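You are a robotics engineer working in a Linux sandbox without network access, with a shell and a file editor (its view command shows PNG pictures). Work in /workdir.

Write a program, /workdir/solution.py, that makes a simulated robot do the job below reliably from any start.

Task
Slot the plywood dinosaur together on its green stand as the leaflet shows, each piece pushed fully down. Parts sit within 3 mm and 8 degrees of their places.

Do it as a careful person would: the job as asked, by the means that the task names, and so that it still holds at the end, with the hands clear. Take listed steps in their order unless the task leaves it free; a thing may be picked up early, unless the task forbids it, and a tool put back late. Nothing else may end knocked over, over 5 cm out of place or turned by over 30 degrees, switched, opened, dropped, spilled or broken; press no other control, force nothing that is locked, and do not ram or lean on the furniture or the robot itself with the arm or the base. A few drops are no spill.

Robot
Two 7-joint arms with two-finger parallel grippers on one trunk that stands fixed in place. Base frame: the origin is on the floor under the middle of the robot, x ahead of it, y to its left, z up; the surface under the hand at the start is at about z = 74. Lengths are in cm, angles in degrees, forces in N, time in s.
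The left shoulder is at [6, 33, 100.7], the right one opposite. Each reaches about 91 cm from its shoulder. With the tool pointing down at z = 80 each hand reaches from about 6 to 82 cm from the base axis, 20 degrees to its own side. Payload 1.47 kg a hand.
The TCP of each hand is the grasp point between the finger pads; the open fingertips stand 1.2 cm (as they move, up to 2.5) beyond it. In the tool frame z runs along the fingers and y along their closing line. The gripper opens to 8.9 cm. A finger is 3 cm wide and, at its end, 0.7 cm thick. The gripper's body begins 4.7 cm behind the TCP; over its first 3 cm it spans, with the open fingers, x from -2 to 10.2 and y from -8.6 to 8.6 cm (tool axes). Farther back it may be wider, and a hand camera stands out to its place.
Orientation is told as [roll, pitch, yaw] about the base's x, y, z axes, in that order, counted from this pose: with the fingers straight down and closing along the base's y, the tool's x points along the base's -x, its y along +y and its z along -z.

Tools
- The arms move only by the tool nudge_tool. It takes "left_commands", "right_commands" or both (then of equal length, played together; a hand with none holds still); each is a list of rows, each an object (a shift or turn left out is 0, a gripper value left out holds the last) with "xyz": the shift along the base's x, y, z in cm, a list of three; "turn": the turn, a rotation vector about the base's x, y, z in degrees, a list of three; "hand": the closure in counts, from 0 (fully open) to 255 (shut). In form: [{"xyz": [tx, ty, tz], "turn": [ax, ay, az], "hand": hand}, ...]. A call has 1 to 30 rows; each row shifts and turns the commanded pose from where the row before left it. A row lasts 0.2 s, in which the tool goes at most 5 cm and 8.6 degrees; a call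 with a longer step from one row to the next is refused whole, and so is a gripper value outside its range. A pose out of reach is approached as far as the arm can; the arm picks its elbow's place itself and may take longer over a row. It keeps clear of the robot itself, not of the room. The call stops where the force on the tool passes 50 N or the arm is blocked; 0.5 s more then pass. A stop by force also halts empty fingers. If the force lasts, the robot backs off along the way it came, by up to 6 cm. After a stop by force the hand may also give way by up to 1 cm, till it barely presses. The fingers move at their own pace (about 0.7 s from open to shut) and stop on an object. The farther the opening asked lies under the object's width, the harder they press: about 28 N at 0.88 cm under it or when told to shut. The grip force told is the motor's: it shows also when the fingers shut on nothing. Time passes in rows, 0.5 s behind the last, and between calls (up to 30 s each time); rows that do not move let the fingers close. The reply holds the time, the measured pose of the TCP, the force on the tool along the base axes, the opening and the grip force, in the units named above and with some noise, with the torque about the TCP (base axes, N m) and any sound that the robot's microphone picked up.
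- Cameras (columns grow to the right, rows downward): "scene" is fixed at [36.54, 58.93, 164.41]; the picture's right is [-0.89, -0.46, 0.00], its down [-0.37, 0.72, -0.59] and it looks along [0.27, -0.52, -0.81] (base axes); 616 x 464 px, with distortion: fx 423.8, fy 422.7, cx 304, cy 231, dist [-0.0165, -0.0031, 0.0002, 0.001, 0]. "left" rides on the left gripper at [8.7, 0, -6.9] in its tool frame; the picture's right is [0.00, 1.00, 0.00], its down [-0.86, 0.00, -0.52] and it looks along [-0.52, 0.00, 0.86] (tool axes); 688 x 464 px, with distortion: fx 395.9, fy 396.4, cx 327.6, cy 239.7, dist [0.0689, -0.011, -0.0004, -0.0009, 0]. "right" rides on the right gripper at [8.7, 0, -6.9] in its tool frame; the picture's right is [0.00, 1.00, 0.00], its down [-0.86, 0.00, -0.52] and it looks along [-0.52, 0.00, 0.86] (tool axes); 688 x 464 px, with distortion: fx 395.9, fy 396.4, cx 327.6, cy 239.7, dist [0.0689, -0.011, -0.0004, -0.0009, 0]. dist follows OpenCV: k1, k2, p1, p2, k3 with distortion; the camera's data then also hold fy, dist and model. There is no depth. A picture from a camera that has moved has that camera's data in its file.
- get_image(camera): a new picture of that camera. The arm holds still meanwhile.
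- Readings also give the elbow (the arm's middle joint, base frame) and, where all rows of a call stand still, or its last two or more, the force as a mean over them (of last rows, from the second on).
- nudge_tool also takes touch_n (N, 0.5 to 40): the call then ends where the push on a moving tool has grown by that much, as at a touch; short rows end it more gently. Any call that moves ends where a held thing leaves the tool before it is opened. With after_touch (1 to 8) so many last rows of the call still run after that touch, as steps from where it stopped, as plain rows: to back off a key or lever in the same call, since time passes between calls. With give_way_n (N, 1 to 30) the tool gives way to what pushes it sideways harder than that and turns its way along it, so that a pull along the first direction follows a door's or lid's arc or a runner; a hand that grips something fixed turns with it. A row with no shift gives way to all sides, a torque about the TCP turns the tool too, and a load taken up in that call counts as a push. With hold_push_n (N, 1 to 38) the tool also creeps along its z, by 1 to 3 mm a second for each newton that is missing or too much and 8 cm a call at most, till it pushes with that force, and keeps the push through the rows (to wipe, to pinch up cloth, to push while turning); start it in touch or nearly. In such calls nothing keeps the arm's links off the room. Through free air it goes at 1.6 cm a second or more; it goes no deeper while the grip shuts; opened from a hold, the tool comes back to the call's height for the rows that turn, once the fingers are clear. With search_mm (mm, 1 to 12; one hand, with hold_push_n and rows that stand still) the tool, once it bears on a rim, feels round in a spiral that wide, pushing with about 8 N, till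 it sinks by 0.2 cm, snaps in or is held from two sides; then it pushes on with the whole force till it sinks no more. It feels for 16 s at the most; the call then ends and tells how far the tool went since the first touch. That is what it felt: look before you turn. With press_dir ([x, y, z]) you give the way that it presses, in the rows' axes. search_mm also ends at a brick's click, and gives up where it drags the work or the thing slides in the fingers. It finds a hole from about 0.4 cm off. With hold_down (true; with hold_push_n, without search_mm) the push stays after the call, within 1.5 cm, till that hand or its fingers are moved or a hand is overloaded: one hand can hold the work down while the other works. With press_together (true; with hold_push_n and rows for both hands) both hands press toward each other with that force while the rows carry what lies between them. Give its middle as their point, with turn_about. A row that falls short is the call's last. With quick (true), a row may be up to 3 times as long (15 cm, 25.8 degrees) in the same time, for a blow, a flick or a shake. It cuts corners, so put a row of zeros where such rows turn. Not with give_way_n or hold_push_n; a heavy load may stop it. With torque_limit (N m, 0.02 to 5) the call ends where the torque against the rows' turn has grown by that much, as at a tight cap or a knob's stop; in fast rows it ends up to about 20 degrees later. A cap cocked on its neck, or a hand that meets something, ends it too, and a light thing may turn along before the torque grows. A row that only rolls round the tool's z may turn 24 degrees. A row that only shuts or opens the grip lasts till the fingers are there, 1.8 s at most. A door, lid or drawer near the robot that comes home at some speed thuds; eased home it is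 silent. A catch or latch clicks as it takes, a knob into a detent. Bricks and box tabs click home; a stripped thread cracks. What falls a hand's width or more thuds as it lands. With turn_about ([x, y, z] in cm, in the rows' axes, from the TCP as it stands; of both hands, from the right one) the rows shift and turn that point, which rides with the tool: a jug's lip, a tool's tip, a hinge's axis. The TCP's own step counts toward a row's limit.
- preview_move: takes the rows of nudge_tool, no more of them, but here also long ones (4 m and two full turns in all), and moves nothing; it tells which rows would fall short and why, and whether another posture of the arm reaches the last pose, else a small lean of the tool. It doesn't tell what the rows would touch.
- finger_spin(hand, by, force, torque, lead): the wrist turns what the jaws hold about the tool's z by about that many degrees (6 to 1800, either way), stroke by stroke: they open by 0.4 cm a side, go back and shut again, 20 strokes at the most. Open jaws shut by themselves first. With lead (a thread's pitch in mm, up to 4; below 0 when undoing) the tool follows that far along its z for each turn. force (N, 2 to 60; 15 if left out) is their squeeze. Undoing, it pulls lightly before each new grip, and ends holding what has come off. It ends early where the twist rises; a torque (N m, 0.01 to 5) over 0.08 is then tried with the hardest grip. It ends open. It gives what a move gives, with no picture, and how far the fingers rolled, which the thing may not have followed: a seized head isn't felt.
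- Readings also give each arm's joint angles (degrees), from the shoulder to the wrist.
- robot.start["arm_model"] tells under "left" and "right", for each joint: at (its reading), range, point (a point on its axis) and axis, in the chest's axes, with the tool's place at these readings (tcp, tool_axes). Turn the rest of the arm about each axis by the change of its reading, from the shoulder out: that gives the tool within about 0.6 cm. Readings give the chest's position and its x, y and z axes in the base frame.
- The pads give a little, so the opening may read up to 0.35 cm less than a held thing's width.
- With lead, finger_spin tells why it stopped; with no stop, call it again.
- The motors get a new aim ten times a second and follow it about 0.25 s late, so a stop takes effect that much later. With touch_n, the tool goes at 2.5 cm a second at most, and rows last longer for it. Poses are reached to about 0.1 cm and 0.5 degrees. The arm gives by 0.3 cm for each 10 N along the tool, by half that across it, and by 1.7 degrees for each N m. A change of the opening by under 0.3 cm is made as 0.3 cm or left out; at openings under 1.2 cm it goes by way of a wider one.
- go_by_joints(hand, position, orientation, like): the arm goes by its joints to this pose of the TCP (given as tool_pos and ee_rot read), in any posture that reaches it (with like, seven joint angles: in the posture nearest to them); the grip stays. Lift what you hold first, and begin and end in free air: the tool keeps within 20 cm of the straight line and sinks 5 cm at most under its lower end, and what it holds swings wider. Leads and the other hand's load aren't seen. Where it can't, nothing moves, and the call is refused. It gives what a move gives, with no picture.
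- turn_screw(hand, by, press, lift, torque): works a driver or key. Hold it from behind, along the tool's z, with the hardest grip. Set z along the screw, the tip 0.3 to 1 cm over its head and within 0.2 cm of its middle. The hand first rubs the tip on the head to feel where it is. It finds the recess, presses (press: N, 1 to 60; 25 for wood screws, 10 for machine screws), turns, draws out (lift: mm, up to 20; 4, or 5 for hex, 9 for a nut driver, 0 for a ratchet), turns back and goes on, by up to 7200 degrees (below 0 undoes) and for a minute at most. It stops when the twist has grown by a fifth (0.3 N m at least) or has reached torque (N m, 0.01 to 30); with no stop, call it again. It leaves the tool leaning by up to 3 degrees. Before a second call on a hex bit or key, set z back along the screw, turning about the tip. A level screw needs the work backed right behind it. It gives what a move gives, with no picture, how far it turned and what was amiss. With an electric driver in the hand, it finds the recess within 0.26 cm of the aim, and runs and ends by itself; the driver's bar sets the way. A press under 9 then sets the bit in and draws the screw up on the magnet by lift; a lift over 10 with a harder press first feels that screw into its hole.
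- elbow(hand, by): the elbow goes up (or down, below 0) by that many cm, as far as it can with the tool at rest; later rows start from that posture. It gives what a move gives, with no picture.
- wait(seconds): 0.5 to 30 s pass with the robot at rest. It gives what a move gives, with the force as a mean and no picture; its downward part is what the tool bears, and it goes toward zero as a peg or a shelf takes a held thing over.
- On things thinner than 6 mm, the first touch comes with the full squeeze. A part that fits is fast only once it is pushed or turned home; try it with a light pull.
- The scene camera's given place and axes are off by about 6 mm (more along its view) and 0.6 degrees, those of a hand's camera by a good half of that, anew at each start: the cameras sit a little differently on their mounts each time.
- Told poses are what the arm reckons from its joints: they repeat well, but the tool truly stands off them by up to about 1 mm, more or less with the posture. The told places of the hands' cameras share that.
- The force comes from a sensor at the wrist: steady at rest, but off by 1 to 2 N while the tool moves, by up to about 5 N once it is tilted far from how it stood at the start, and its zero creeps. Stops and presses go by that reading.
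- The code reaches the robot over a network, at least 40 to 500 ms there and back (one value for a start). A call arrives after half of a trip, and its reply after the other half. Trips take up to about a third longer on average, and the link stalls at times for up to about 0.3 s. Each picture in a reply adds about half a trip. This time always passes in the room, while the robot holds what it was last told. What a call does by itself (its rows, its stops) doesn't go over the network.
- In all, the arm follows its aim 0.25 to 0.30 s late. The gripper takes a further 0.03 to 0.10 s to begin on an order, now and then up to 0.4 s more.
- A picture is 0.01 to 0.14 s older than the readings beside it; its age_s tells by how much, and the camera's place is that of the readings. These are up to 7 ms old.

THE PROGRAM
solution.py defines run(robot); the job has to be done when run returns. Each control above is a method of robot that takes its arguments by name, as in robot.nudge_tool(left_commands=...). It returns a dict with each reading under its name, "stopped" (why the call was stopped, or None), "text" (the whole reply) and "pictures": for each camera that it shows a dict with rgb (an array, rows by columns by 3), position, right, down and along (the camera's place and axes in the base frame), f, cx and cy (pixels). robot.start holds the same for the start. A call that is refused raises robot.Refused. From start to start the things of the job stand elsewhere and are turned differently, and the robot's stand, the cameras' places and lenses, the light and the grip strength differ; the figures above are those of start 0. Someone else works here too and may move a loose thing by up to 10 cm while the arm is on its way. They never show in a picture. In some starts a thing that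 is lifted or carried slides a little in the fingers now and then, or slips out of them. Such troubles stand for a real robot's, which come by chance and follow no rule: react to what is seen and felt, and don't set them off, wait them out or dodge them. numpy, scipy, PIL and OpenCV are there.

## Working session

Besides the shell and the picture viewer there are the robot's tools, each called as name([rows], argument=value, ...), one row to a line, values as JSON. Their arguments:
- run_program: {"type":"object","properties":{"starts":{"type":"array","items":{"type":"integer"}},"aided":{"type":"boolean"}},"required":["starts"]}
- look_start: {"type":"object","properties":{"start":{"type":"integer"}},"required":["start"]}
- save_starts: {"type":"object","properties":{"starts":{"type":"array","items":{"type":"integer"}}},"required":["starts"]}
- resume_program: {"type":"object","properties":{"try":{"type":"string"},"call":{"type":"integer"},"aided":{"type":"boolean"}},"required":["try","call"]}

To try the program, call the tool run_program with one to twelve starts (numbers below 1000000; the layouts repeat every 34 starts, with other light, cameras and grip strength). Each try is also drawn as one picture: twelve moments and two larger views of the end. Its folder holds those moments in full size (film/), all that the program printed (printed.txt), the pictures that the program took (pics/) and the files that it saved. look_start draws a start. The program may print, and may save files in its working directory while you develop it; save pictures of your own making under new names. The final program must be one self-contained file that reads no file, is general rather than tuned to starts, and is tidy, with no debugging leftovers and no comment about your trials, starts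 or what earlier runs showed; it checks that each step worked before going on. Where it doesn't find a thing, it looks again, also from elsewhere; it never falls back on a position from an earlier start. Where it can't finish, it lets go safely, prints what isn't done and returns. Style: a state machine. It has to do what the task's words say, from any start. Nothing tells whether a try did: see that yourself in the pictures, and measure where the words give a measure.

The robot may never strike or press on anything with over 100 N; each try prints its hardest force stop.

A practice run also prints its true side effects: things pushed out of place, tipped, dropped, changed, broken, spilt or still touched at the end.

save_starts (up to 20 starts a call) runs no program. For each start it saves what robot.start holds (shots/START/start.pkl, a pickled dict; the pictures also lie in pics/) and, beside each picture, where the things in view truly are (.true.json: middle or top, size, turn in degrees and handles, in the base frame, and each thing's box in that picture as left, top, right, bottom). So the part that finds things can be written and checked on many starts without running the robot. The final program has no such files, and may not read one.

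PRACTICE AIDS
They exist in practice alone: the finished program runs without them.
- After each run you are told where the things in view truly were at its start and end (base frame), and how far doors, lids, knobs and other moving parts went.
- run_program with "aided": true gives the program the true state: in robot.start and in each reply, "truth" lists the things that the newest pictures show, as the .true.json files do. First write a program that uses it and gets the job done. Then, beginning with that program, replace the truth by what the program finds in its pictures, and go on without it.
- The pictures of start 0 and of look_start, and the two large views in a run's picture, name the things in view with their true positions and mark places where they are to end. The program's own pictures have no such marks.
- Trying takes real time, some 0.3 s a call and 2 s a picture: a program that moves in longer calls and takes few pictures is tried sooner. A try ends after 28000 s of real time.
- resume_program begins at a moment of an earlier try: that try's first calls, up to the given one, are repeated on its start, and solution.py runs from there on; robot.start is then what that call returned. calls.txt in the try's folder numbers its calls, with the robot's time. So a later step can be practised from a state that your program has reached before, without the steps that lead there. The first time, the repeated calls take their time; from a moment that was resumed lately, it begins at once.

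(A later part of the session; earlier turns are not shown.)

View /workdir/view/f503.png

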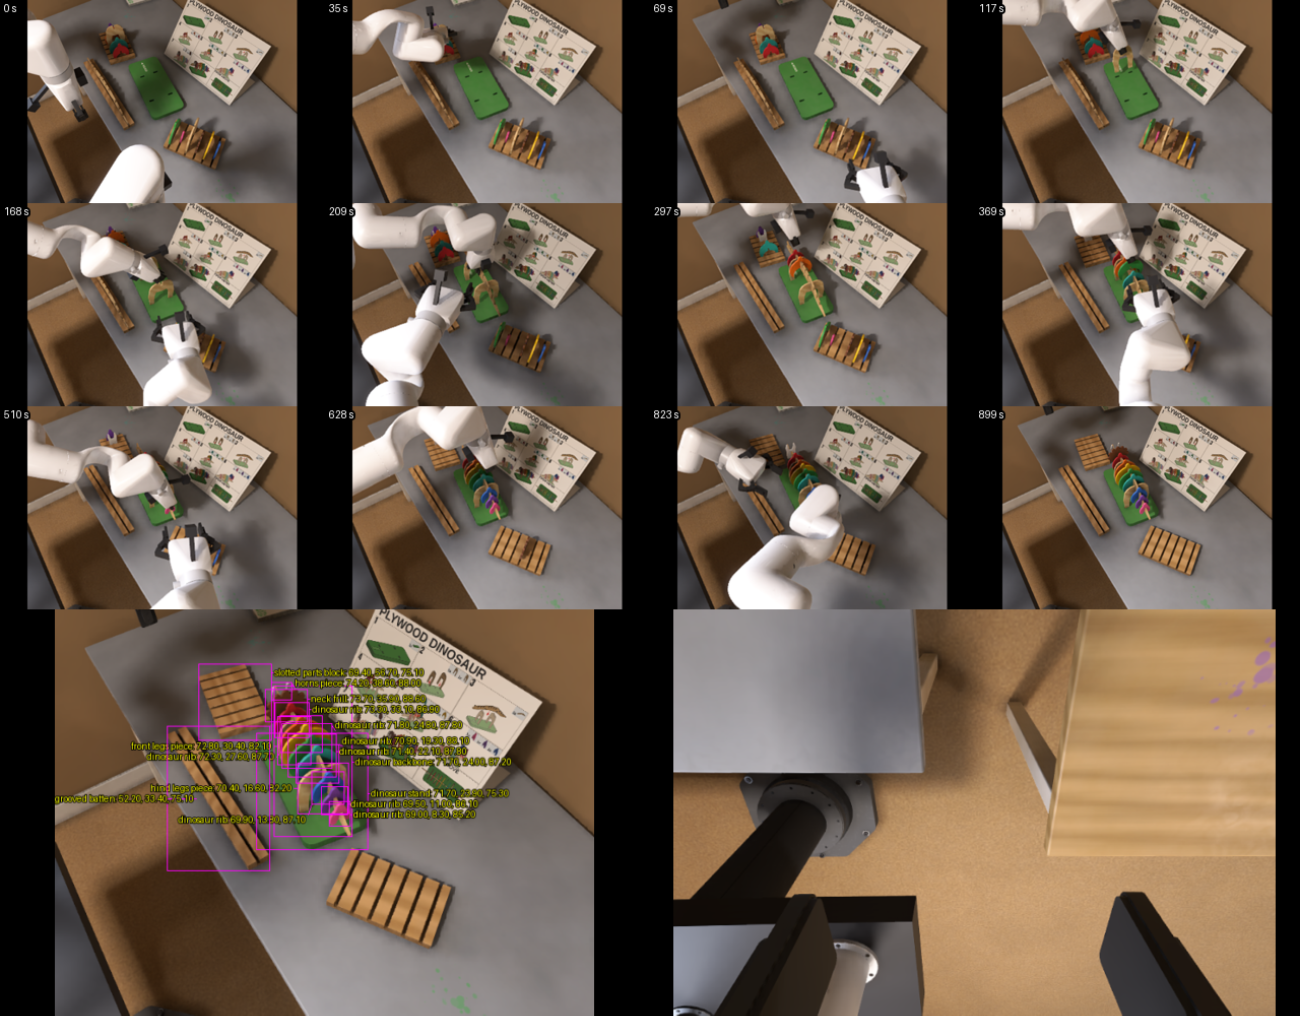

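```bash
cd /workdir && cp solution.py keep/solution_v8.py && rm -rf src_v8 && cp -r src src_v8 && md5sum solution.py keep/solution_v8.py
```

```text
dc132c8d942792b279f1cf0ce96af048  solution.py
dc132c8d942792b279f1cf0ce96af048  keep/solution_v8.py
```

run_program(starts=[511,512,513,514,515,516,517,518,519,520,521])

```text
start 511: the program ran to its end; ended at 822 s after 450 calls; force stops 0; side effects: none; picture: runs/046_start511/film.png
truly, at the start (base frame, cm): dinosaur stand middle [64.2, 30.4, 75.3], turned -100.0 degrees; dinosaur backbone middle [45.6, 43.0, 78.8], turned -83.0 degrees; front legs piece middle [66.5, 61.9, 82.1], turned -74.0 degrees; hind legs piece middle [67.1, -1.6, 82.2], turned -100.0 degrees; dinosaur rib middle [68.4, 55.2, 79.6], turned -74.0 degrees; dinosaur rib middle [65.5, 65.3, 80.3], turned -74.0 degrees; dinosaur rib middle [65.8, -8.5, 80.7], turned -100.0 degrees; dinosaur rib middle [68.3, 5.3, 80.5], turned -100.0 degrees; dinosaur rib middle [67.4, 58.6, 80.0], turned -74.0 degrees; dinosaur rib middle [65.2, -11.9, 79.1], turned -100.0 degrees; dinosaur rib middle [63.6, 72.0, 78.6], turned -74.0 degrees; dinosaur rib middle [67.7, 1.8, 78.1], turned -100.0 degrees; neck frill middle [66.4, -5.0, 79.0], turned -100.0 degrees; horns piece middle [64.5, 68.6, 78.8], turned -74.0 degrees; grooved batten middle [45.6, 42.8, 75.1], turned -83.0 degrees; slotted parts block middle [66.8, -3.3, 75.1], turned -100.0 degrees
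truly, at the end (base frame, cm): dinosaur stand middle [64.2, 30.4, 75.3], turned -100.0 degrees; dinosaur backbone middle [64.3, 30.5, 87.2], turned -100.0 degrees; front legs piece middle [65.4, 36.9, 82.1], turned -100.0 degrees; hind legs piece middle [63.0, 23.1, 82.2], turned -100.0 degrees; dinosaur rib middle [65.9, 39.6, 86.9], turned -100.0 degrees; dinosaur rib middle [64.9, 34.1, 87.7], turned -100.0 degrees; dinosaur rib middle [64.4, 31.3, 87.8], turned -100.0 degrees; dinosaur rib middle [63.9, 28.6, 87.8], turned -100.0 degrees; dinosaur rib middle [63.5, 25.8, 88.1], turned -100.0 degrees; dinosaur rib middle [62.5, 20.3, 87.1], turned -100.0 degrees; dinosaur rib middle [62.0, 17.5, 86.1], turned -100.0 degrees; dinosaur rib middle [61.5, 14.8, 85.2], turned -100.0 degrees; neck frill middle [66.4, 42.4, 88.6], turned -100.0 degrees; horns piece middle [66.8, 45.2, 88.0], turned -100.0 degrees; grooved batten middle [45.6, 42.8, 75.1], turned -83.0 degrees; slotted parts block middle [66.0, 63.6, 75.1], turned -74.0 degrees
All pieces are mounted.

start 512: the program ran to its end; ended at 679 s after 415 calls; force stops 0; side effects: none; picture: runs/046_start512/film.png
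truly, at the start (base frame, cm): dinosaur stand middle [57.1, 14.5, 75.3], turned -75.0 degrees; dinosaur backbone middle [35.2, 11.8, 78.8], turned -90.0 degrees; front legs piece middle [59.1, 47.5, 82.1], turned -67.0 degrees; hind legs piece middle [60.8, -15.9, 82.2], turned -89.0 degrees; dinosaur rib middle [61.8, 41.1, 79.6], turned -67.0 degrees; dinosaur rib middle [57.7, 50.8, 80.3], turned -67.0 degrees; dinosaur rib middle [60.9, -22.9, 80.7], turned -89.0 degrees; dinosaur rib middle [60.6, -8.9, 80.5], turned -89.0 degrees; dinosaur rib middle [60.5, 44.3, 80.0], turned -67.0 degrees; dinosaur rib middle [61.0, -26.4, 79.1], turned -89.0 degrees; dinosaur rib middle [55.0, 57.2, 78.6], turned -67.0 degrees; dinosaur rib middle [60.7, -12.4, 78.1], turned -89.0 degrees; neck frill middle [60.9, -19.4, 79.0], turned -89.0 degrees; horns piece middle [56.3, 54.0, 78.8], turned -67.0 degrees; grooved batten middle [35.2, 11.6, 75.1], turned -90.0 degrees; slotted parts block middle [60.8, -17.6, 75.1], turned -89.0 degrees
truly, at the end (base frame, cm): dinosaur stand middle [57.1, 14.5, 75.3], turned -75.0 degrees; dinosaur backbone middle [57.0, 14.7, 87.2], turned -75.0 degrees; front legs piece middle [55.4, 20.9, 82.1], turned -75.0 degrees; hind legs piece middle [58.9, 7.3, 82.2], turned -75.0 degrees; dinosaur rib middle [54.7, 23.6, 86.9], turned -75.0 degrees; dinosaur rib middle [56.1, 18.2, 87.7], turned -76.0 degrees; dinosaur rib middle [56.8, 15.5, 87.8], turned -75.0 degrees; dinosaur rib middle [57.5, 12.8, 87.8], turned -75.0 degrees; dinosaur rib middle [58.2, 10.1, 88.1], turned -75.0 degrees; dinosaur rib middle [59.6, 4.7, 87.1], turned -75.0 degrees; dinosaur rib middle [60.3, 1.9, 86.1], turned -75.0 degrees; dinosaur rib middle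 [61.1, -0.8, 85.2], turned -75.0 degrees; neck frill middle [54.0, 26.3, 88.6], turned -75.0 degrees; horns piece middle [53.3, 29.0, 88.0], turned -75.0 degrees; slotted parts block middle [58.4, 49.1, 75.1], turned -67.0 degrees
All pieces are mounted.

start 513: the program ran to its end; ended at 831 s after 438 calls; force stops 0; side effects: none; picture: runs/046_start513/film.png
truly, at the start (base frame, cm): dinosaur stand middle [72.8, 30.7, 75.3], turned -107.0 degrees; dinosaur backbone middle [52.0, 21.7, 78.8], turned -80.0 degrees; front legs piece middle [70.6, 60.4, 82.1], turned -82.0 degrees; hind legs piece middle [69.7, 1.2, 82.2], turned -94.0 degrees; dinosaur rib middle [71.6, 53.5, 79.6], turned -82.0 degrees; dinosaur rib middle [70.1, 63.9, 80.3], turned -82.0 degrees; dinosaur rib middle [69.2, -5.8, 80.7], turned -94.0 degrees; dinosaur rib middle [70.1, 8.2, 80.5], turned -94.0 degrees; dinosaur rib middle [71.1, 56.9, 80.0], turned -82.0 degrees; dinosaur rib middle [69.0, -9.3, 79.1], turned -94.0 degrees; dinosaur rib middle [69.1, 70.8, 78.6], turned -82.0 degrees; dinosaur rib middle [69.9, 4.7, 78.1], turned -94.0 degrees; neck frill middle [69.4, -2.3, 79.0], turned -94.0 degrees; horns piece middle [69.5, 67.3, 78.8], turned -82.0 degrees; grooved batten middle [52.0, 21.5, 75.1], turned -80.0 degrees; slotted parts block middle [69.5, -0.6, 75.1], turned -94.0 degrees
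truly, at the end (base frame, cm): dinosaur stand middle [72.8, 30.7, 75.3], turned -107.0 degrees; dinosaur backbone middle [72.8, 30.8, 87.2], turned -107.0 degrees; front legs piece middle [74.7, 37.0, 82.1], turned -107.0 degrees; hind legs piece middle [70.6, 23.6, 82.2], turned -107.0 degrees; dinosaur rib middle [75.5, 39.7, 86.9], turned -107.0 degrees; dinosaur rib middle [73.9, 34.3, 87.7], turned -107.0 degrees; dinosaur rib middle [73.1, 31.6, 87.8], turned -107.0 degrees; dinosaur rib middle [72.3, 28.9, 87.8], turned -107.0 degrees; dinosaur rib middle [71.5, 26.3, 88.1], turned -107.0 degrees; dinosaur rib middle [69.8, 20.9, 87.1], turned -107.0 degrees; dinosaur rib middle [69.0, 18.2, 86.1], turned -107.0 degrees; dinosaur rib middle [68.2, 15.5, 85.2], turned -107.0 degrees; neck frill middle [76.4, 42.3, 88.6], turned -107.0 degrees; horns piece middle [77.2, 45.0, 88.0], turned -107.0 degrees; slotted parts block middle [70.4, 62.1, 75.1], turned -82.0 degrees
All pieces are mounted.

start 514: the program ran to its end; ended at 788 s after 479 calls; force stops 0; side effects: none; picture: runs/046_start514/film.png
truly, at the start (base frame, cm): dinosaur stand middle [65.2, 31.4, 75.3], turned -87.0 degrees; dinosaur backbone middle [47.9, 38.9, 78.8], turned -95.0 degrees; front legs piece middle [62.6, 60.2, 82.1], turned -89.0 degrees; hind legs piece middle [65.5, 2.3, 82.2], turned -79.0 degrees; dinosaur rib middle [62.8, 53.2, 79.6], turned -89.0 degrees; dinosaur rib middle [62.5, 63.7, 80.3], turned -89.0 degrees; dinosaur rib middle [66.8, -4.5, 80.7], turned -79.0 degrees; dinosaur rib middle [64.2, 9.2, 80.5], turned -79.0 degrees; dinosaur rib middle [62.7, 56.7, 80.0], turned -89.0 degrees; dinosaur rib middle [67.5, -8.0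, 79.1], turned -79.0 degrees; dinosaur rib middle [62.3, 70.7, 78.6], turned -89.0 degrees; dinosaur rib middle [64.9, 5.8, 78.1], turned -79.0 degrees; neck frill middle [66.2, -1.1, 79.0], turned -79.0 degrees; horns piece middle [62.4, 67.2, 78.8], turned -89.0 degrees; grooved batten middle [47.8, 38.8, 75.1], turned -95.0 degrees; slotted parts block middle [65.9, 0.6, 75.1], turned -79.0 degrees
truly, at the end (base frame, cm): dinosaur stand middle [65.2, 31.4, 75.3], turned -87.0 degrees; dinosaur backbone middle [65.2, 31.6, 87.2], turned -87.0 degrees; front legs piece middle [64.8, 38.0, 82.1], turned -87.0 degrees; hind legs piece middle [65.6, 24.0, 82.2], turned -87.0 degrees; dinosaur rib middle [64.7, 40.8, 86.9], turned -87.0 degrees; dinosaur rib middle [65.0, 35.2, 87.7], turned -87.0 degrees; dinosaur rib middle [65.1, 32.4, 87.8], turned -87.0 degrees; dinosaur rib middle [65.3, 29.7, 87.8], turned -87.0 degrees; dinosaur rib middle [65.5, 26.8, 88.1], turned -87.0 degrees; dinosaur rib middle [65.8, 21.2, 87.1], turned -87.0 degrees; dinosaur rib middle [65.9, 18.5, 86.1], turned -87.0 degrees; dinosaur rib middle [66.1, 15.7, 85.2], turned -87.0 degrees; neck frill middle [64.5, 43.6, 88.6], turned -86.0 degrees; horns piece middle [64.3, 46.4, 88.0], turned -87.0 degrees; slotted parts block middle [62.5, 61.9, 75.1], turned -89.0 degrees; grooved batten middle [47.8, 38.8, 75.1], turned -95.0 degrees
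All pieces are mounted.

start 515: the program ran to its end; ended at 731 s after 479 calls; force stops 0; side effects: none; picture: runs/046_start515/film.png
truly, at the start (base frame, cm): dinosaur stand middle [68.1, 19.5, 75.3], turned -77.0 degrees; dinosaur backbone middle [51.5, 12.6, 78.8], turned -94.0 degrees; front legs piece middle [58.4, 52.6, 82.1], turned -78.0 degrees; hind legs piece middle [74.0, -12.5, 82.2], turned -100.0 degrees; dinosaur rib middle [59.9, 45.8, 79.6], turned -78.0 degrees; dinosaur rib middle [57.7, 56.1, 80.3], turned -78.0 degrees; dinosaur rib middle [72.8, -19.4, 80.7], turned -100.0 degrees; dinosaur rib middle [75.2, -5.6, 80.5], turned -100.0 degrees; dinosaur rib middle [59.1, 49.2, 80.0], turned -78.0 degrees; dinosaur rib middle [72.3, -22.9, 79.1], turned -100.0 degrees; dinosaur rib middle [56.2, 62.9, 78.6], turned -78.0 degrees; dinosaur rib middle [74.6, -9.1, 78.1], turned -100.0 degrees; neck frill middle [73.4, -16.0, 79.0], turned -100.0 degrees; horns piece middle [56.9, 59.5, 78.8], turned -78.0 degrees; grooved batten middle [51.5, 12.5, 75.1], turned -94.0 degrees
truly, at the end (base frame, cm): dinosaur stand middle [68.1, 19.5, 75.3], turned -77.0 degrees; dinosaur backbone middle [68.1, 19.6, 87.2], turned -77.0 degrees; front legs piece middle [66.6, 25.9, 82.1], turned -77.0 degrees; hind legs piece middle [69.7, 12.3, 82.2], turned -77.0 degrees; dinosaur rib middle [66.0, 28.7, 86.9], turned -77.0 degrees; dinosaur rib middle [67.3, 23.2, 87.7], turned -78.0 degrees; dinosaur rib middle [67.9, 20.5, 87.8], turned 103.0 degrees; dinosaur rib middle [68.5, 17.7, 87.8], turned -77.0 degrees; dinosaur rib middle [69.1, 15.0, 88.1], turned -77.0 degrees; dinosaur rib middle [70.3, 9.5, 87.1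], turned -78.0 degrees; dinosaur rib middle [70.9, 6.8, 86.1], turned -77.0 degrees; dinosaur rib middle [71.5, 4.1, 85.2], turned -77.0 degrees; neck frill middle [65.4, 31.4, 88.6], turned 103.0 degrees; horns piece middle [64.8, 34.1, 88.0], turned -77.0 degrees; slotted parts block middle [58.1, 54.4, 75.1], turned -78.0 degrees
All pieces are mounted.

start 516: the program ran to its end; ended at 773 s after 486 calls; force stops 0; side effects: none; picture: runs/046_start516/film.png
truly, at the start (base frame, cm): dinosaur stand middle [57.4, 16.3, 75.3], turned -83.0 degrees; dinosaur backbone middle [40.9, 16.7, 78.8], turned -84.0 degrees; front legs piece middle [68.9, 45.1, 82.1], turned -95.0 degrees; hind legs piece middle [65.3, -17.2, 82.2], turned -95.0 degrees; dinosaur rib middle [68.2, 38.2, 79.6], turned -95.0 degrees; dinosaur rib middle [69.2, 48.6, 80.3], turned -95.0 degrees; dinosaur rib middle [64.7, -24.2, 80.7], turned -95.0 degrees; dinosaur rib middle [65.8, -10.2, 80.5], turned -95.0 degrees; dinosaur rib middle [68.6, 41.6, 80.0], turned -95.0 degrees; dinosaur rib middle [64.4, -27.7, 79.1], turned -95.0 degrees; dinosaur rib middle [69.9, 55.6, 78.6], turned -95.0 degrees; dinosaur rib middle [65.5, -13.7, 78.1], turned -95.0 degrees; neck frill middle [64.9, -20.7, 79.0], turned -95.0 degrees; horns piece middle [69.5, 52.1, 78.8], turned -95.0 degrees; grooved batten middle [40.9, 16.6, 75.1], turned -84.0 degrees; slotted parts block middle [65.1, -19.0, 75.1], turned -95.0 degrees
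truly, at the end (base frame, cm): dinosaur stand middle [57.4, 16.3, 75.3], turned -83.0 degrees; dinosaur backbone middle [57.4, 16.5, 87.2], turned -84.0 degrees; front legs piece middle [56.6, 22.9, 82.1], turned -84.0 degrees; hind legs piece middle [58.2, 9.0, 82.2], turned -83.0 degrees; dinosaur rib middle [56.3, 25.7, 86.9], turned -83.0 degrees; dinosaur rib middle [56.9, 20.1, 87.7], turned -83.0 degrees; dinosaur rib middle [57.3, 17.4, 87.8], turned -83.0 degrees; dinosaur rib middle [57.6, 14.6, 87.8], turned -83.0 degrees; dinosaur rib middle [57.9, 11.8, 88.1], turned -84.0 degrees; dinosaur rib middle [58.5, 6.2, 87.1], turned -84.0 degrees; dinosaur rib middle [58.9, 3.4, 86.1], turned -84.0 degrees; dinosaur rib middle [59.2, 0.6, 85.2], turned -84.0 degrees; neck frill middle [56.0, 28.5, 88.6], turned -83.0 degrees; horns piece middle [55.7, 31.3, 88.0], turned -84.0 degrees; slotted parts block middle [69.1, 46.9, 75.1], turned -95.0 degrees
Setback: the piece slipped out of the right hand.
All pieces are mounted.

start 517: the program ran to its end; ended at 1558 s after 742 calls; force stops 0; side effects: dino rib orange on the floor; picture: runs/046_start517/film.png
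truly, at the start (base frame, cm): dinosaur stand middle [70.1, 24.6, 75.3], turned -105.0 degrees; dinosaur backbone middle [50.2, 22.2, 78.8], turned -89.0 degrees; front legs piece middle [67.2, 52.8, 82.1], turned -89.0 degrees; hind legs piece middle [72.6, -7.7, 82.2], turned -78.0 degrees; dinosaur rib middle [67.3, 45.9, 79.6], turned -89.0 degrees; dinosaur rib middle [67.1, 56.3, 80.3], turned -89.0 degrees; dinosaur rib middle [74.1, -14.5, 80.7], turned -78.0 degrees; dinosaur rib middle [71.1, -0.9, 80.5], turned -78.0 degrees; dinosaur rib middle [67.2, 49.4, 80.0], turned -89.0 degrees; dinosaur rib middle [74.9, -18.0, 79.1], turned -78.0 degrees; dinosaur rib middle [71.9, -4.3, 78.1], turned -78.0 degrees; neck frill middle [73.4, -11.1, 79.0], turned -78.0 degrees; grooved batten middle [50.2, 22.1, 75.1], turned -89.0 degrees; slotted parts block middle [73.0, -9.4, 75.1], turned -78.0 degrees
truly, at the end (base frame, cm): dinosaur stand middle [70.1, 24.6, 75.3], turned -105.0 degrees; dinosaur backbone middle [70.1, 24.8, 87.2], turned -105.0 degrees; front legs piece middle [71.8, 31.0, 82.1], turned -105.0 degrees; hind legs piece middle [68.1, 17.5, 82.2], turned -105.0 degrees; dinosaur rib middle [67.3, 45.8, 79.6], turned -89.0 degrees; dinosaur rib middle [74.1, -14.5, 80.7], turned -78.0 degrees; dinosaur rib middle [71.1, -0.9, 80.5], turned -78.0 degrees; dinosaur rib middle [67.2, 49.3, 80.0], turned -89.0 degrees; dinosaur rib middle [74.9, -18.0, 79.1], turned -78.0 degrees; dinosaur rib middle [66.9, 63.3, 78.6], turned -89.0 degrees; dinosaur rib middle [71.9, -4.3, 78.1], turned -78.0 degrees; neck frill middle [73.4, -11.1, 79.0], turned -78.0 degrees; horns piece middle [66.9, 59.8, 78.8], turned -89.0 degrees; slotted parts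 block middle [67.1, 54.6, 75.1], turned -89.0 degrees
Setback: the orange rib did not go in.
Setback: the piece slipped out of the left hand.
Setback: the orange rib was not found.
Setback: the orange rib was not found.
Setback: the orange rib was not found.
Setback: the orange rib was not found.
Setback: the orange rib was not found.
Setback: the orange rib was not found.
Setback: the orange rib was not found.
Not mounted: orange rib, red rib, teal rib, green rib, yellow rib, pink rib, purple rib, blue rib, horns, frill.

start 518: the program ran to its end; ended at 676 s after 448 calls; force stops 0; side effects: none; picture: runs/046_start518/film.png
truly, at the start (base frame, cm): dinosaur stand middle [60.7, 24.4, 75.3], turned -85.0 degrees; dinosaur backbone middle [45.4, 14.0, 78.8], turned -96.0 degrees; front legs piece middle [50.2, 53.4, 82.1], turned -94.0 degrees; hind legs piece middle [62.9, -5.2, 82.2], turned -107.0 degrees; dinosaur rib middle [49.7, 46.4, 79.6], turned -94.0 degrees; dinosaur rib middle [50.4, 56.9, 80.3], turned -94.0 degrees; dinosaur rib middle [60.9, -11.9, 80.7], turned -107.0 degrees; dinosaur rib middle [64.9, 1.5, 80.5], turned -107.0 degrees; dinosaur rib middle [50.0, 49.9, 80.0], turned -94.0 degrees; dinosaur rib middle [59.9, -15.2, 79.1], turned -107.0 degrees; dinosaur rib middle [50.8, 63.9, 78.6], turned -94.0 degrees; dinosaur rib middle [63.9, -1.8, 78.1], turned -107.0 degrees; neck frill middle [61.9, -8.5, 79.0], turned -107.0 degrees; horns piece middle [50.5, 60.4, 78.8], turned -94.0 degrees; grooved batten middle [45.4, 13.9, 75.1], turned -96.0 degrees; slotted parts block middle [62.4, -6.8, 75.1], turned -107.0 degrees
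truly, at the end (base frame, cm): dinosaur stand middle [60.7, 24.4, 75.3], turned -85.0 degrees; dinosaur backbone middle [60.7, 24.6, 87.2], turned -85.0 degrees; front legs piece middle [60.1, 31.0, 82.1], turned -85.0 degrees; hind legs piece middle [61.4, 17.1, 82.2], turned -85.0 degrees; dinosaur rib middle [59.9, 33.8, 86.9], turned -85.0 degrees; dinosaur rib middle [60.4, 28.2, 87.7], turned -85.0 degrees; dinosaur rib middle [60.6, 25.4, 87.8], turned -85.0 degrees; dinosaur rib middle [60.9, 22.6, 87.8], turned -85.0 degrees; dinosaur rib middle [61.1, 19.8, 88.1], turned -85.0 degrees; dinosaur rib middle [61.7, 14.3, 87.1], turned -85.0 degrees; dinosaur rib middle [61.9, 11.5, 86.1], turned -85.0 degrees; dinosaur rib middle [62.2, 8.7, 85.2], turned -85.0 degrees; neck frill middle [59.6, 36.6, 88.6], turned -84.0 degrees; horns piece middle [59.4, 39.4, 88.0], turned -85.0 degrees; slotted parts block middle [50.3, 55.2, 75.1], turned -94.0 degrees
All pieces are mounted.

start 519: the program ran to its end; ended at 867 s after 562 calls; force stops 0; side effects: none; picture: runs/046_start519/film.png
truly, at the start (base frame, cm): dinosaur stand middle [67.2, 19.9, 75.3], turned -84.0 degrees; dinosaur backbone middle [51.9, 29.2, 78.8], turned -90.0 degrees; front legs piece middle [69.0, 53.0, 82.1], turned -98.0 degrees; hind legs piece middle [72.7, -11.7, 82.2], turned -85.0 degrees; dinosaur rib middle [68.1, 46.1, 79.6], turned -98.0 degrees; dinosaur rib middle [69.5, 56.5, 80.3], turned -98.0 degrees; dinosaur rib middle [73.3, -18.6, 80.7], turned -85.0 degrees; dinosaur rib middle [72.2, -4.7, 80.5], turned -85.0 degrees; dinosaur rib middle [68.6, 49.5, 80.0], turned -98.0 degrees; dinosaur rib middle [73.6, -22.1, 79.1],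 turned -85.0 degrees; dinosaur rib middle [70.4, 63.4, 78.6], turned -98.0 degrees; dinosaur rib middle [72.4, -8.2, 78.1], turned -85.0 degrees; neck frill middle [73.0, -15.1, 79.0], turned -85.0 degrees; horns piece middle [69.9, 60.0, 78.8], turned -98.0 degrees; grooved batten middle [51.9, 29.1, 75.1], turned -90.0 degrees
truly, at the end (base frame, cm): dinosaur stand middle [67.2, 19.9, 75.3], turned -84.0 degrees; dinosaur backbone middle [67.1, 20.1, 87.2], turned -84.0 degrees; front legs piece middle [66.5, 26.5, 82.1], turned -84.0 degrees; hind legs piece middle [67.9, 12.6, 82.2], turned -84.0 degrees; dinosaur rib middle [66.2, 29.3, 86.9], turned -84.0 degrees; dinosaur rib middle [66.8, 23.7, 87.7], turned -84.0 degrees; dinosaur rib middle [67.1, 20.9, 87.8], turned 96.0 degrees; dinosaur rib middle [67.3, 18.2, 87.8], turned -84.0 degrees; dinosaur rib middle [67.6, 15.4, 88.1], turned -84.0 degrees; dinosaur rib middle [68.2, 9.8, 87.1], turned -84.0 degrees; dinosaur rib middle [68.4, 7.0, 86.1], turned -84.0 degrees; dinosaur rib middle [68.7, 4.2, 85.2], turned -84.0 degrees; neck frill middle [65.9, 32.1, 88.6], turned 96.0 degrees; horns piece middle [65.7, 34.9, 88.0], turned -84.0 degrees; slotted parts block middle [69.3, 54.7, 75.1], turned -98.0 degrees; grooved batten middle [51.9, 29.1, 75.1], turned -90.0 degrees
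Setback: the piece slipped out of the right hand.
All pieces are mounted.

start 520: the program ran to its end; ended at 727 s after 471 calls; force stops 0; side effects: none; picture: runs/046_start520/film.png
truly, at the start (base frame, cm): dinosaur stand middle [66.7, 19.1, 75.3], turned -86.0 degrees; dinosaur backbone middle [48.4, 14.7, 78.8], turned -104.0 degrees; front legs piece middle [65.5, 53.3, 82.1], turned -64.0 degrees; hind legs piece middle [73.7, -10.9, 82.2], turned -100.0 degrees; dinosaur rib middle [68.5, 47.0, 79.6], turned -64.0 degrees; dinosaur rib middle [63.9, 56.4, 80.3], turned -64.0 degrees; dinosaur rib middle [72.5, -17.8, 80.7], turned -100.0 degrees; dinosaur rib middle [74.8, -4.0, 80.5], turned -100.0 degrees; dinosaur rib middle [67.0, 50.2, 80.0], turned -64.0 degrees; dinosaur rib middle [71.9, -21.2, 79.1], turned -100.0 degrees; dinosaur rib middle [60.8, 62.7, 78.6], turned -64.0 degrees; dinosaur rib middle [74.3, -7.4, 78.1], turned -100.0 degrees; neck frill middle [73.1, -14.3, 79.0], turned -100.0 degrees; horns piece middle [62.3, 59.6, 78.8], turned -64.0 degrees; grooved batten middle [48.3, 14.5, 75.1], turned -104.0 degrees
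truly, at the end (base frame, cm): dinosaur stand middle [66.7, 19.1, 75.3], turned -86.0 degrees; dinosaur backbone middle [66.7, 19.3, 87.2], turned -86.0 degrees; front legs piece middle [66.3, 25.7, 82.1], turned -86.0 degrees; hind legs piece middle [67.3, 11.7, 82.2], turned -86.0 degrees; dinosaur rib middle [66.1, 28.5, 86.9], turned -86.0 degrees; dinosaur rib middle [66.5, 22.9, 87.7], turned -86.0 degrees; dinosaur rib middle [66.7, 20.1, 87.8], turned 94.0 degrees; dinosaur rib middle [66.9, 17.3, 87.8], turned -86.0 degrees; dinosaur rib middle [67.1, 14.6, 88.1], turned -86.0 degrees; dinosaur rib middle [67.5, 9.0, 87.1], turned -86.0 degrees; dinosaur rib middle [67.6, 6.2, 86.1], turned -86.0 degrees; dinosaur rib middle [67.8, 3.4, 85.2], turned -86.0 degrees; neck frill middle [65.9, 31.3, 88.6], turned -86.0 degrees; horns piece middle [65.7, 34.1, 88.0], turned -86.0 degrees; slotted parts block middle [64.7, 54.9, 75.1], turned -64.0 degrees
All pieces are mounted.

start 521: the program ran to its end; ended at 656 s after 426 calls; force stops 0; side effects: none; picture: runs/046_start521/film.png
truly, at the start (base frame, cm): dinosaur stand middle [60.0, 15.5, 75.3], turned -99.0 degrees; dinosaur backbone middle [43.1, 14.6, 78.8], turned -96.0 degrees; front legs piece middle [58.6, 45.0, 82.1], turned -94.0 degrees; hind legs piece middle [60.7, -17.1, 82.2], turned -101.0 degrees; dinosaur rib middle [58.1, 38.0, 79.6], turned -94.0 degrees; dinosaur rib middle [58.9, 48.5, 80.3], turned -94.0 degrees; dinosaur rib middle [59.3, -24.0, 80.7], turned -101.0 degrees; dinosaur rib middle [62.0, -10.2, 80.5], turned -101.0 degrees; dinosaur rib middle [58.4, 41.5, 80.0], turned -94.0 degrees; dinosaur rib middle [58.7, -27.4, 79.1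], turned -101.0 degrees; dinosaur rib middle [59.4, 55.4, 78.6], turned -94.0 degrees; dinosaur rib middle [61.3, -13.7, 78.1], turned -101.0 degrees; neck frill middle [60.0, -20.6, 79.0], turned -101.0 degrees; horns piece middle [59.0, 52.0, 78.8], turned -94.0 degrees; grooved batten middle [43.1, 14.4, 75.1], turned -96.0 degrees; slotted parts block middle [60.3, -18.8, 75.1], turned -101.0 degrees
truly, at the end (base frame, cm): dinosaur stand middle [60.0, 15.5, 75.3], turned -99.0 degrees; dinosaur backbone middle [60.0, 15.7, 87.2], turned -99.0 degrees; front legs piece middle [61.1, 22.0, 82.1], turned -99.0 degrees; hind legs piece middle [58.9, 8.2, 82.2], turned -99.0 degrees; dinosaur rib middle [61.5, 24.8, 86.9], turned -99.0 degrees; dinosaur rib middle [60.6, 19.3, 87.7], turned -99.0 degrees; dinosaur rib middle [60.2, 16.5, 87.8], turned -99.0 degrees; dinosaur rib middle [59.7, 13.7, 87.8], turned -99.0 degrees; dinosaur rib middle [59.3, 11.0, 88.1], turned -99.0 degrees; dinosaur rib middle [58.4, 5.4, 87.1], turned -99.0 degrees; dinosaur rib middle [58.0, 2.7, 86.1], turned -99.0 degrees; dinosaur rib middle [57.5, -0.1, 85.2], turned -99.0 degrees; neck frill middle [61.9, 27.6, 88.6], turned -99.0 degrees; horns piece middle [62.4, 30.3, 88.0], turned -99.0 degrees; slotted parts block middle [58.8, 46.7, 75.1], turned -94.0 degrees
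All pieces are mounted.
```

```bash
cd /workdir; md5sum solution.py keep/solution_v8.py; ls runs/046_start517; cat runs/046_start517/printed.txt; wc -l runs/046_start517/calls.txt; ls runs/046_start517/pics | head -200
```

```text
dc132c8d942792b279f1cf0ce96af048  solution.py
dc132c8d942792b279f1cf0ce96af048  keep/solution_v8.py
calls.txt
film
film.png
pics
printed.txt
solution.py
Setback: the orange rib did not go in.
Setback: the piece slipped out of the left hand.
Setback: the orange rib was not found.
Setback: the orange rib was not found.
Setback: the orange rib was not found.
Setback: the orange rib was not found.
Setback: the orange rib was not found.
Setback: the orange rib was not found.
Setback: the orange rib was not found.
Not mounted: orange rib, red rib, teal rib, green rib, yellow rib, pink rib, purple rib, blue rib, horns, frill.
742 runs/046_start517/calls.txt
000_left.json
000_left.png
000_right.json
000_right.png
000_scene.json
000_scene.png
008_right.json
008_right.png
010_right.json
010_right.png
014_left.json
014_left.png
016_left.json
016_left.png
019_left.json
019_left.png
021_left.json
021_left.png
024_left.json
024_left.png
026_left.json
026_left.png
029_left.json
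029_left.png
032_left.json
032_left.png
034_left.json
034_left.png
037_left.json
037_left.png
039_left.json
039_left.png
041_left.json
041_left.png
044_left.json
044_left.png
047_left.json
047_left.png
051_right.json
051_right.png
053_right.json
053_right.png
056_right.json
056_right.png
058_right.json
058_right.png
064_left.json
064_left.png
074_left.json
074_left.png
079_left.json
079_left.png
080_right.json
080_right.png
090_left.json
090_left.png
091_right.json
091_right.png
098_left.json
098_left.png
108_left.json
108_left.png
114_left.json
114_left.png
115_right.json
115_right.png
122_left.json
122_left.png
123_right.json
123_right.png
131_left.json
131_left.png
141_left.json
141_left.png
146_left.json
146_left.png
147_right.json
147_right.png
154_left.json
154_left.png
155_right.json
155_right.png
161_left.json
161_left.png
170_left.json
170_left.png
175_left.json
175_left.png
176_right.json
176_right.png
192_left.json
192_left.png
193_right.json
193_right.png
198_left.json
198_left.png
200_right.json
200_right.png
213_left.json
213_left.png
214_right.json
214_right.png
219_left.json
219_left.png
220_right.json
220_right.png
236_left.json
236_left.png
237_right.json
237_right.png
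242_left.json
242_left.png
244_left.json
244_left.png
245_right.json
245_right.png
249_right.json
249_right.png
251_right.json
251_right.png
253_right.json
253_right.png
256_right.json
256_right.png
258_right.json
258_right.png
260_right.json
260_right.png
263_right.json
263_right.png
269_right.json
269_right.png
272_right.json
272_right.png
276_left.json
276_left.png
278_left.json
278_left.png
280_left.json
280_left.png
282_left.json
282_left.png
284_left.json
284_left.png
287_left.json
287_left.png
290_left.json
290_left.png
294_left.json
294_left.png
297_left.json
297_left.png
299_left.json
299_left.png
302_left.json
302_left.png
307_left.json
307_left.png
310_left.json
310_left.png
312_left.json
312_left.png
314_left.json
314_left.png
316_left.json
316_left.png
321_right.json
321_right.png
324_right.json
324_right.png
327_right.json
327_right.png
331_right.json
331_right.png
337_left.json
337_left.png
340_left.json
340_left.png
343_left.json
343_left.png
347_left.json
347_left.png
352_right.json
352_right.png
354_right.json
354_right.png
357_left.json
357_left.png
359_left.json
359_left.png
361_left.json
361_left.png
363_left.json
363_left.png
365_left.json
365_left.png
368_left.json
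368_left.png
371_left.json
371_left.png
```

View /workdir/runs/046_start517/film.png

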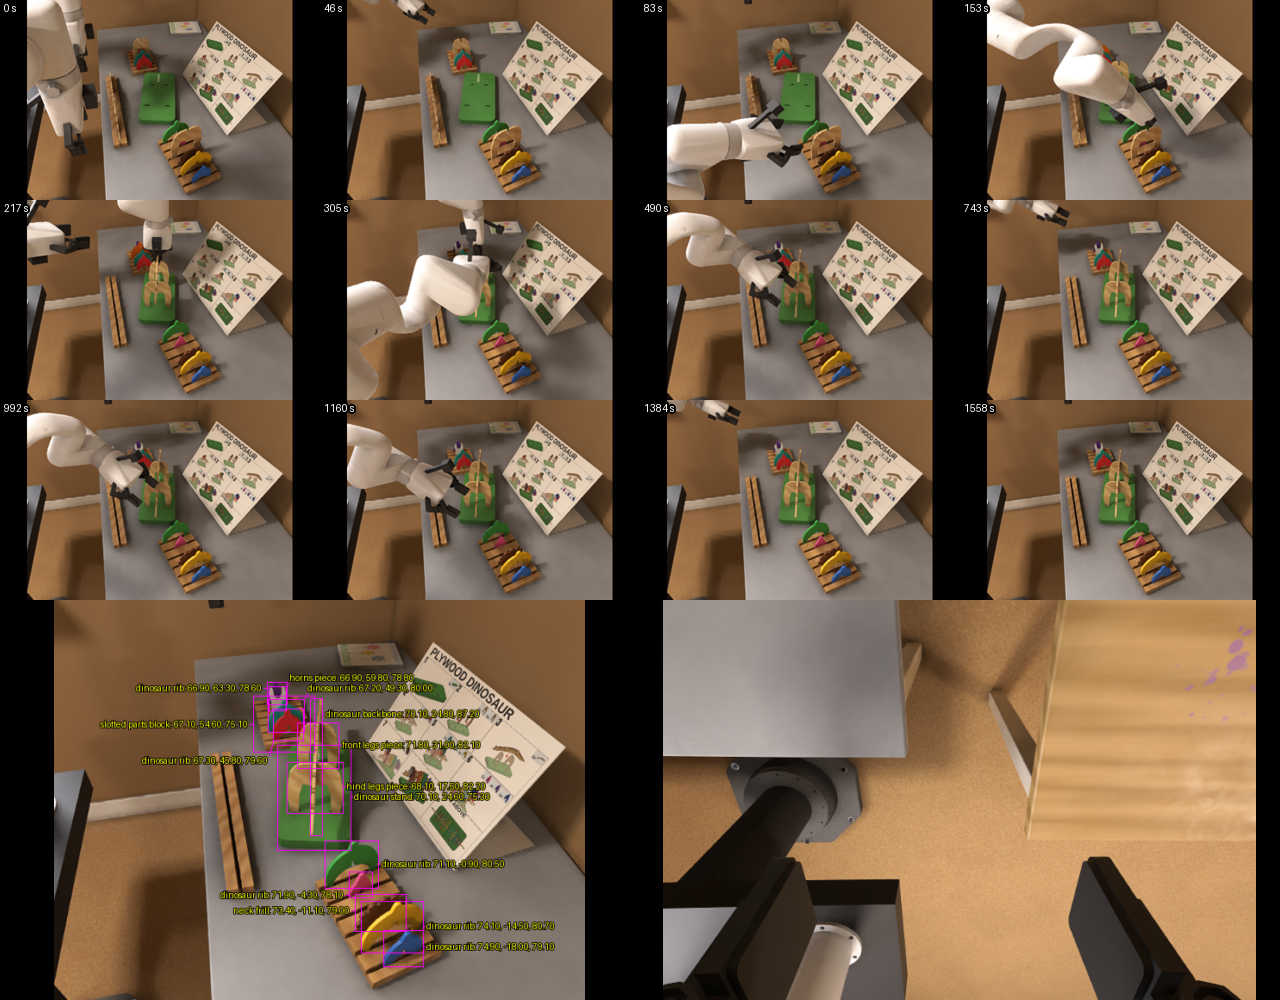

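```bash
cd /workdir; sed -n 158,252p runs/046_start517/calls.txt | cut -c1-260
```

```text
158 273.7 s nudge_tool
159 275.6 s nudge_tool
160 276.5 s nudge_tool
161 278.4 s nudge_tool
162 279.3 s nudge_tool
163 281.2 s nudge_tool
164 281.3 s get_image
165 281.6 s get_image
166 283.9 s nudge_tool
167 284.9 s nudge_tool
168 285.8 s nudge_tool
169 287.9 s go_by_joints
170 288.1 s get_image
171 288.4 s get_image
172 290.6 s nudge_tool
173 291.6 s nudge_tool
174 292.5 s nudge_tool
175 295.3 s nudge_tool
176 296.7 s nudge_tool
177 297.6 s nudge_tool
178 299.4 s nudge_tool
179 300.3 s nudge_tool
180 302.0 s nudge_tool
181 302.9 s nudge_tool
182 304.9 s nudge_tool
183 305.0 s get_image
184 305.3 s get_image
185 307.6 s nudge_tool
186 308.5 s nudge_tool
187 309.4 s nudge_tool
188 311.3 s go_by_joints
189 311.5 s get_image
190 311.8 s get_image
191 314.1 s nudge_tool
192 317.1 s nudge_tool
193 318.4 s nudge_tool
194 319.4 s nudge_tool
195 321.1 s nudge_tool
196 322.0 s nudge_tool
197 323.9 s nudge_tool
198 324.8 s nudge_tool
199 326.7 s nudge_tool
200 327.6 s nudge_tool
201 329.4 s nudge_tool
202 330.4 s nudge_tool
203 332.8 s nudge_tool
204 334.5 s nudge_tool
205 334.7 s get_image
206 335.0 s get_image
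207 337.5 s nudge_tool
208 339.8 s nudge_tool
209 340.9 s nudge_tool
210 341.1 s get_image
211 344.1 s go_by_joints
212 344.3 s get_image
213 344.6 s get_image
214 345.9 s nudge_tool
215 347.4 s go_by_joints
216 350.2 s go_by_joints
217 350.3 s get_image
218 352.7 s go_by_joints
219 352.9 s get_image
220 356.9 s go_by_joints
221 357.1 s get_image
222 358.8 s go_by_joints
223 358.9 s get_image
224 361.8 s go_by_joints
225 362.0 s get_image
226 364.0 s go_by_joints
227 364.1 s get_image
228 367.1 s go_by_joints
229 368.1 s nudge_tool
230 368.3 s get_image
231 369.3 s nudge_tool
232 371.3 s go_by_joints
233 373.0 s nudge_tool
234 373.9 s nudge_tool
235 376.3 s go_by_joints
236 376.5 s get_image
237 378.0 s go_by_joints
238 378.2 s get_image
239 381.0 s go_by_joints
240 383.1 s go_by_joints
241 384.6 s nudge_tool
242 384.8 s get_image
243 387.3 s go_by_joints
244 387.4 s get_image
245 390.9 s go_by_joints
246 391.1 s get_image
247 393.7 s go_by_joints
248 393.9 s get_image
249 396.4 s go_by_joints
250 396.6 s get_image
251 399.2 s go_by_joints
252 399.4 s get_image
```

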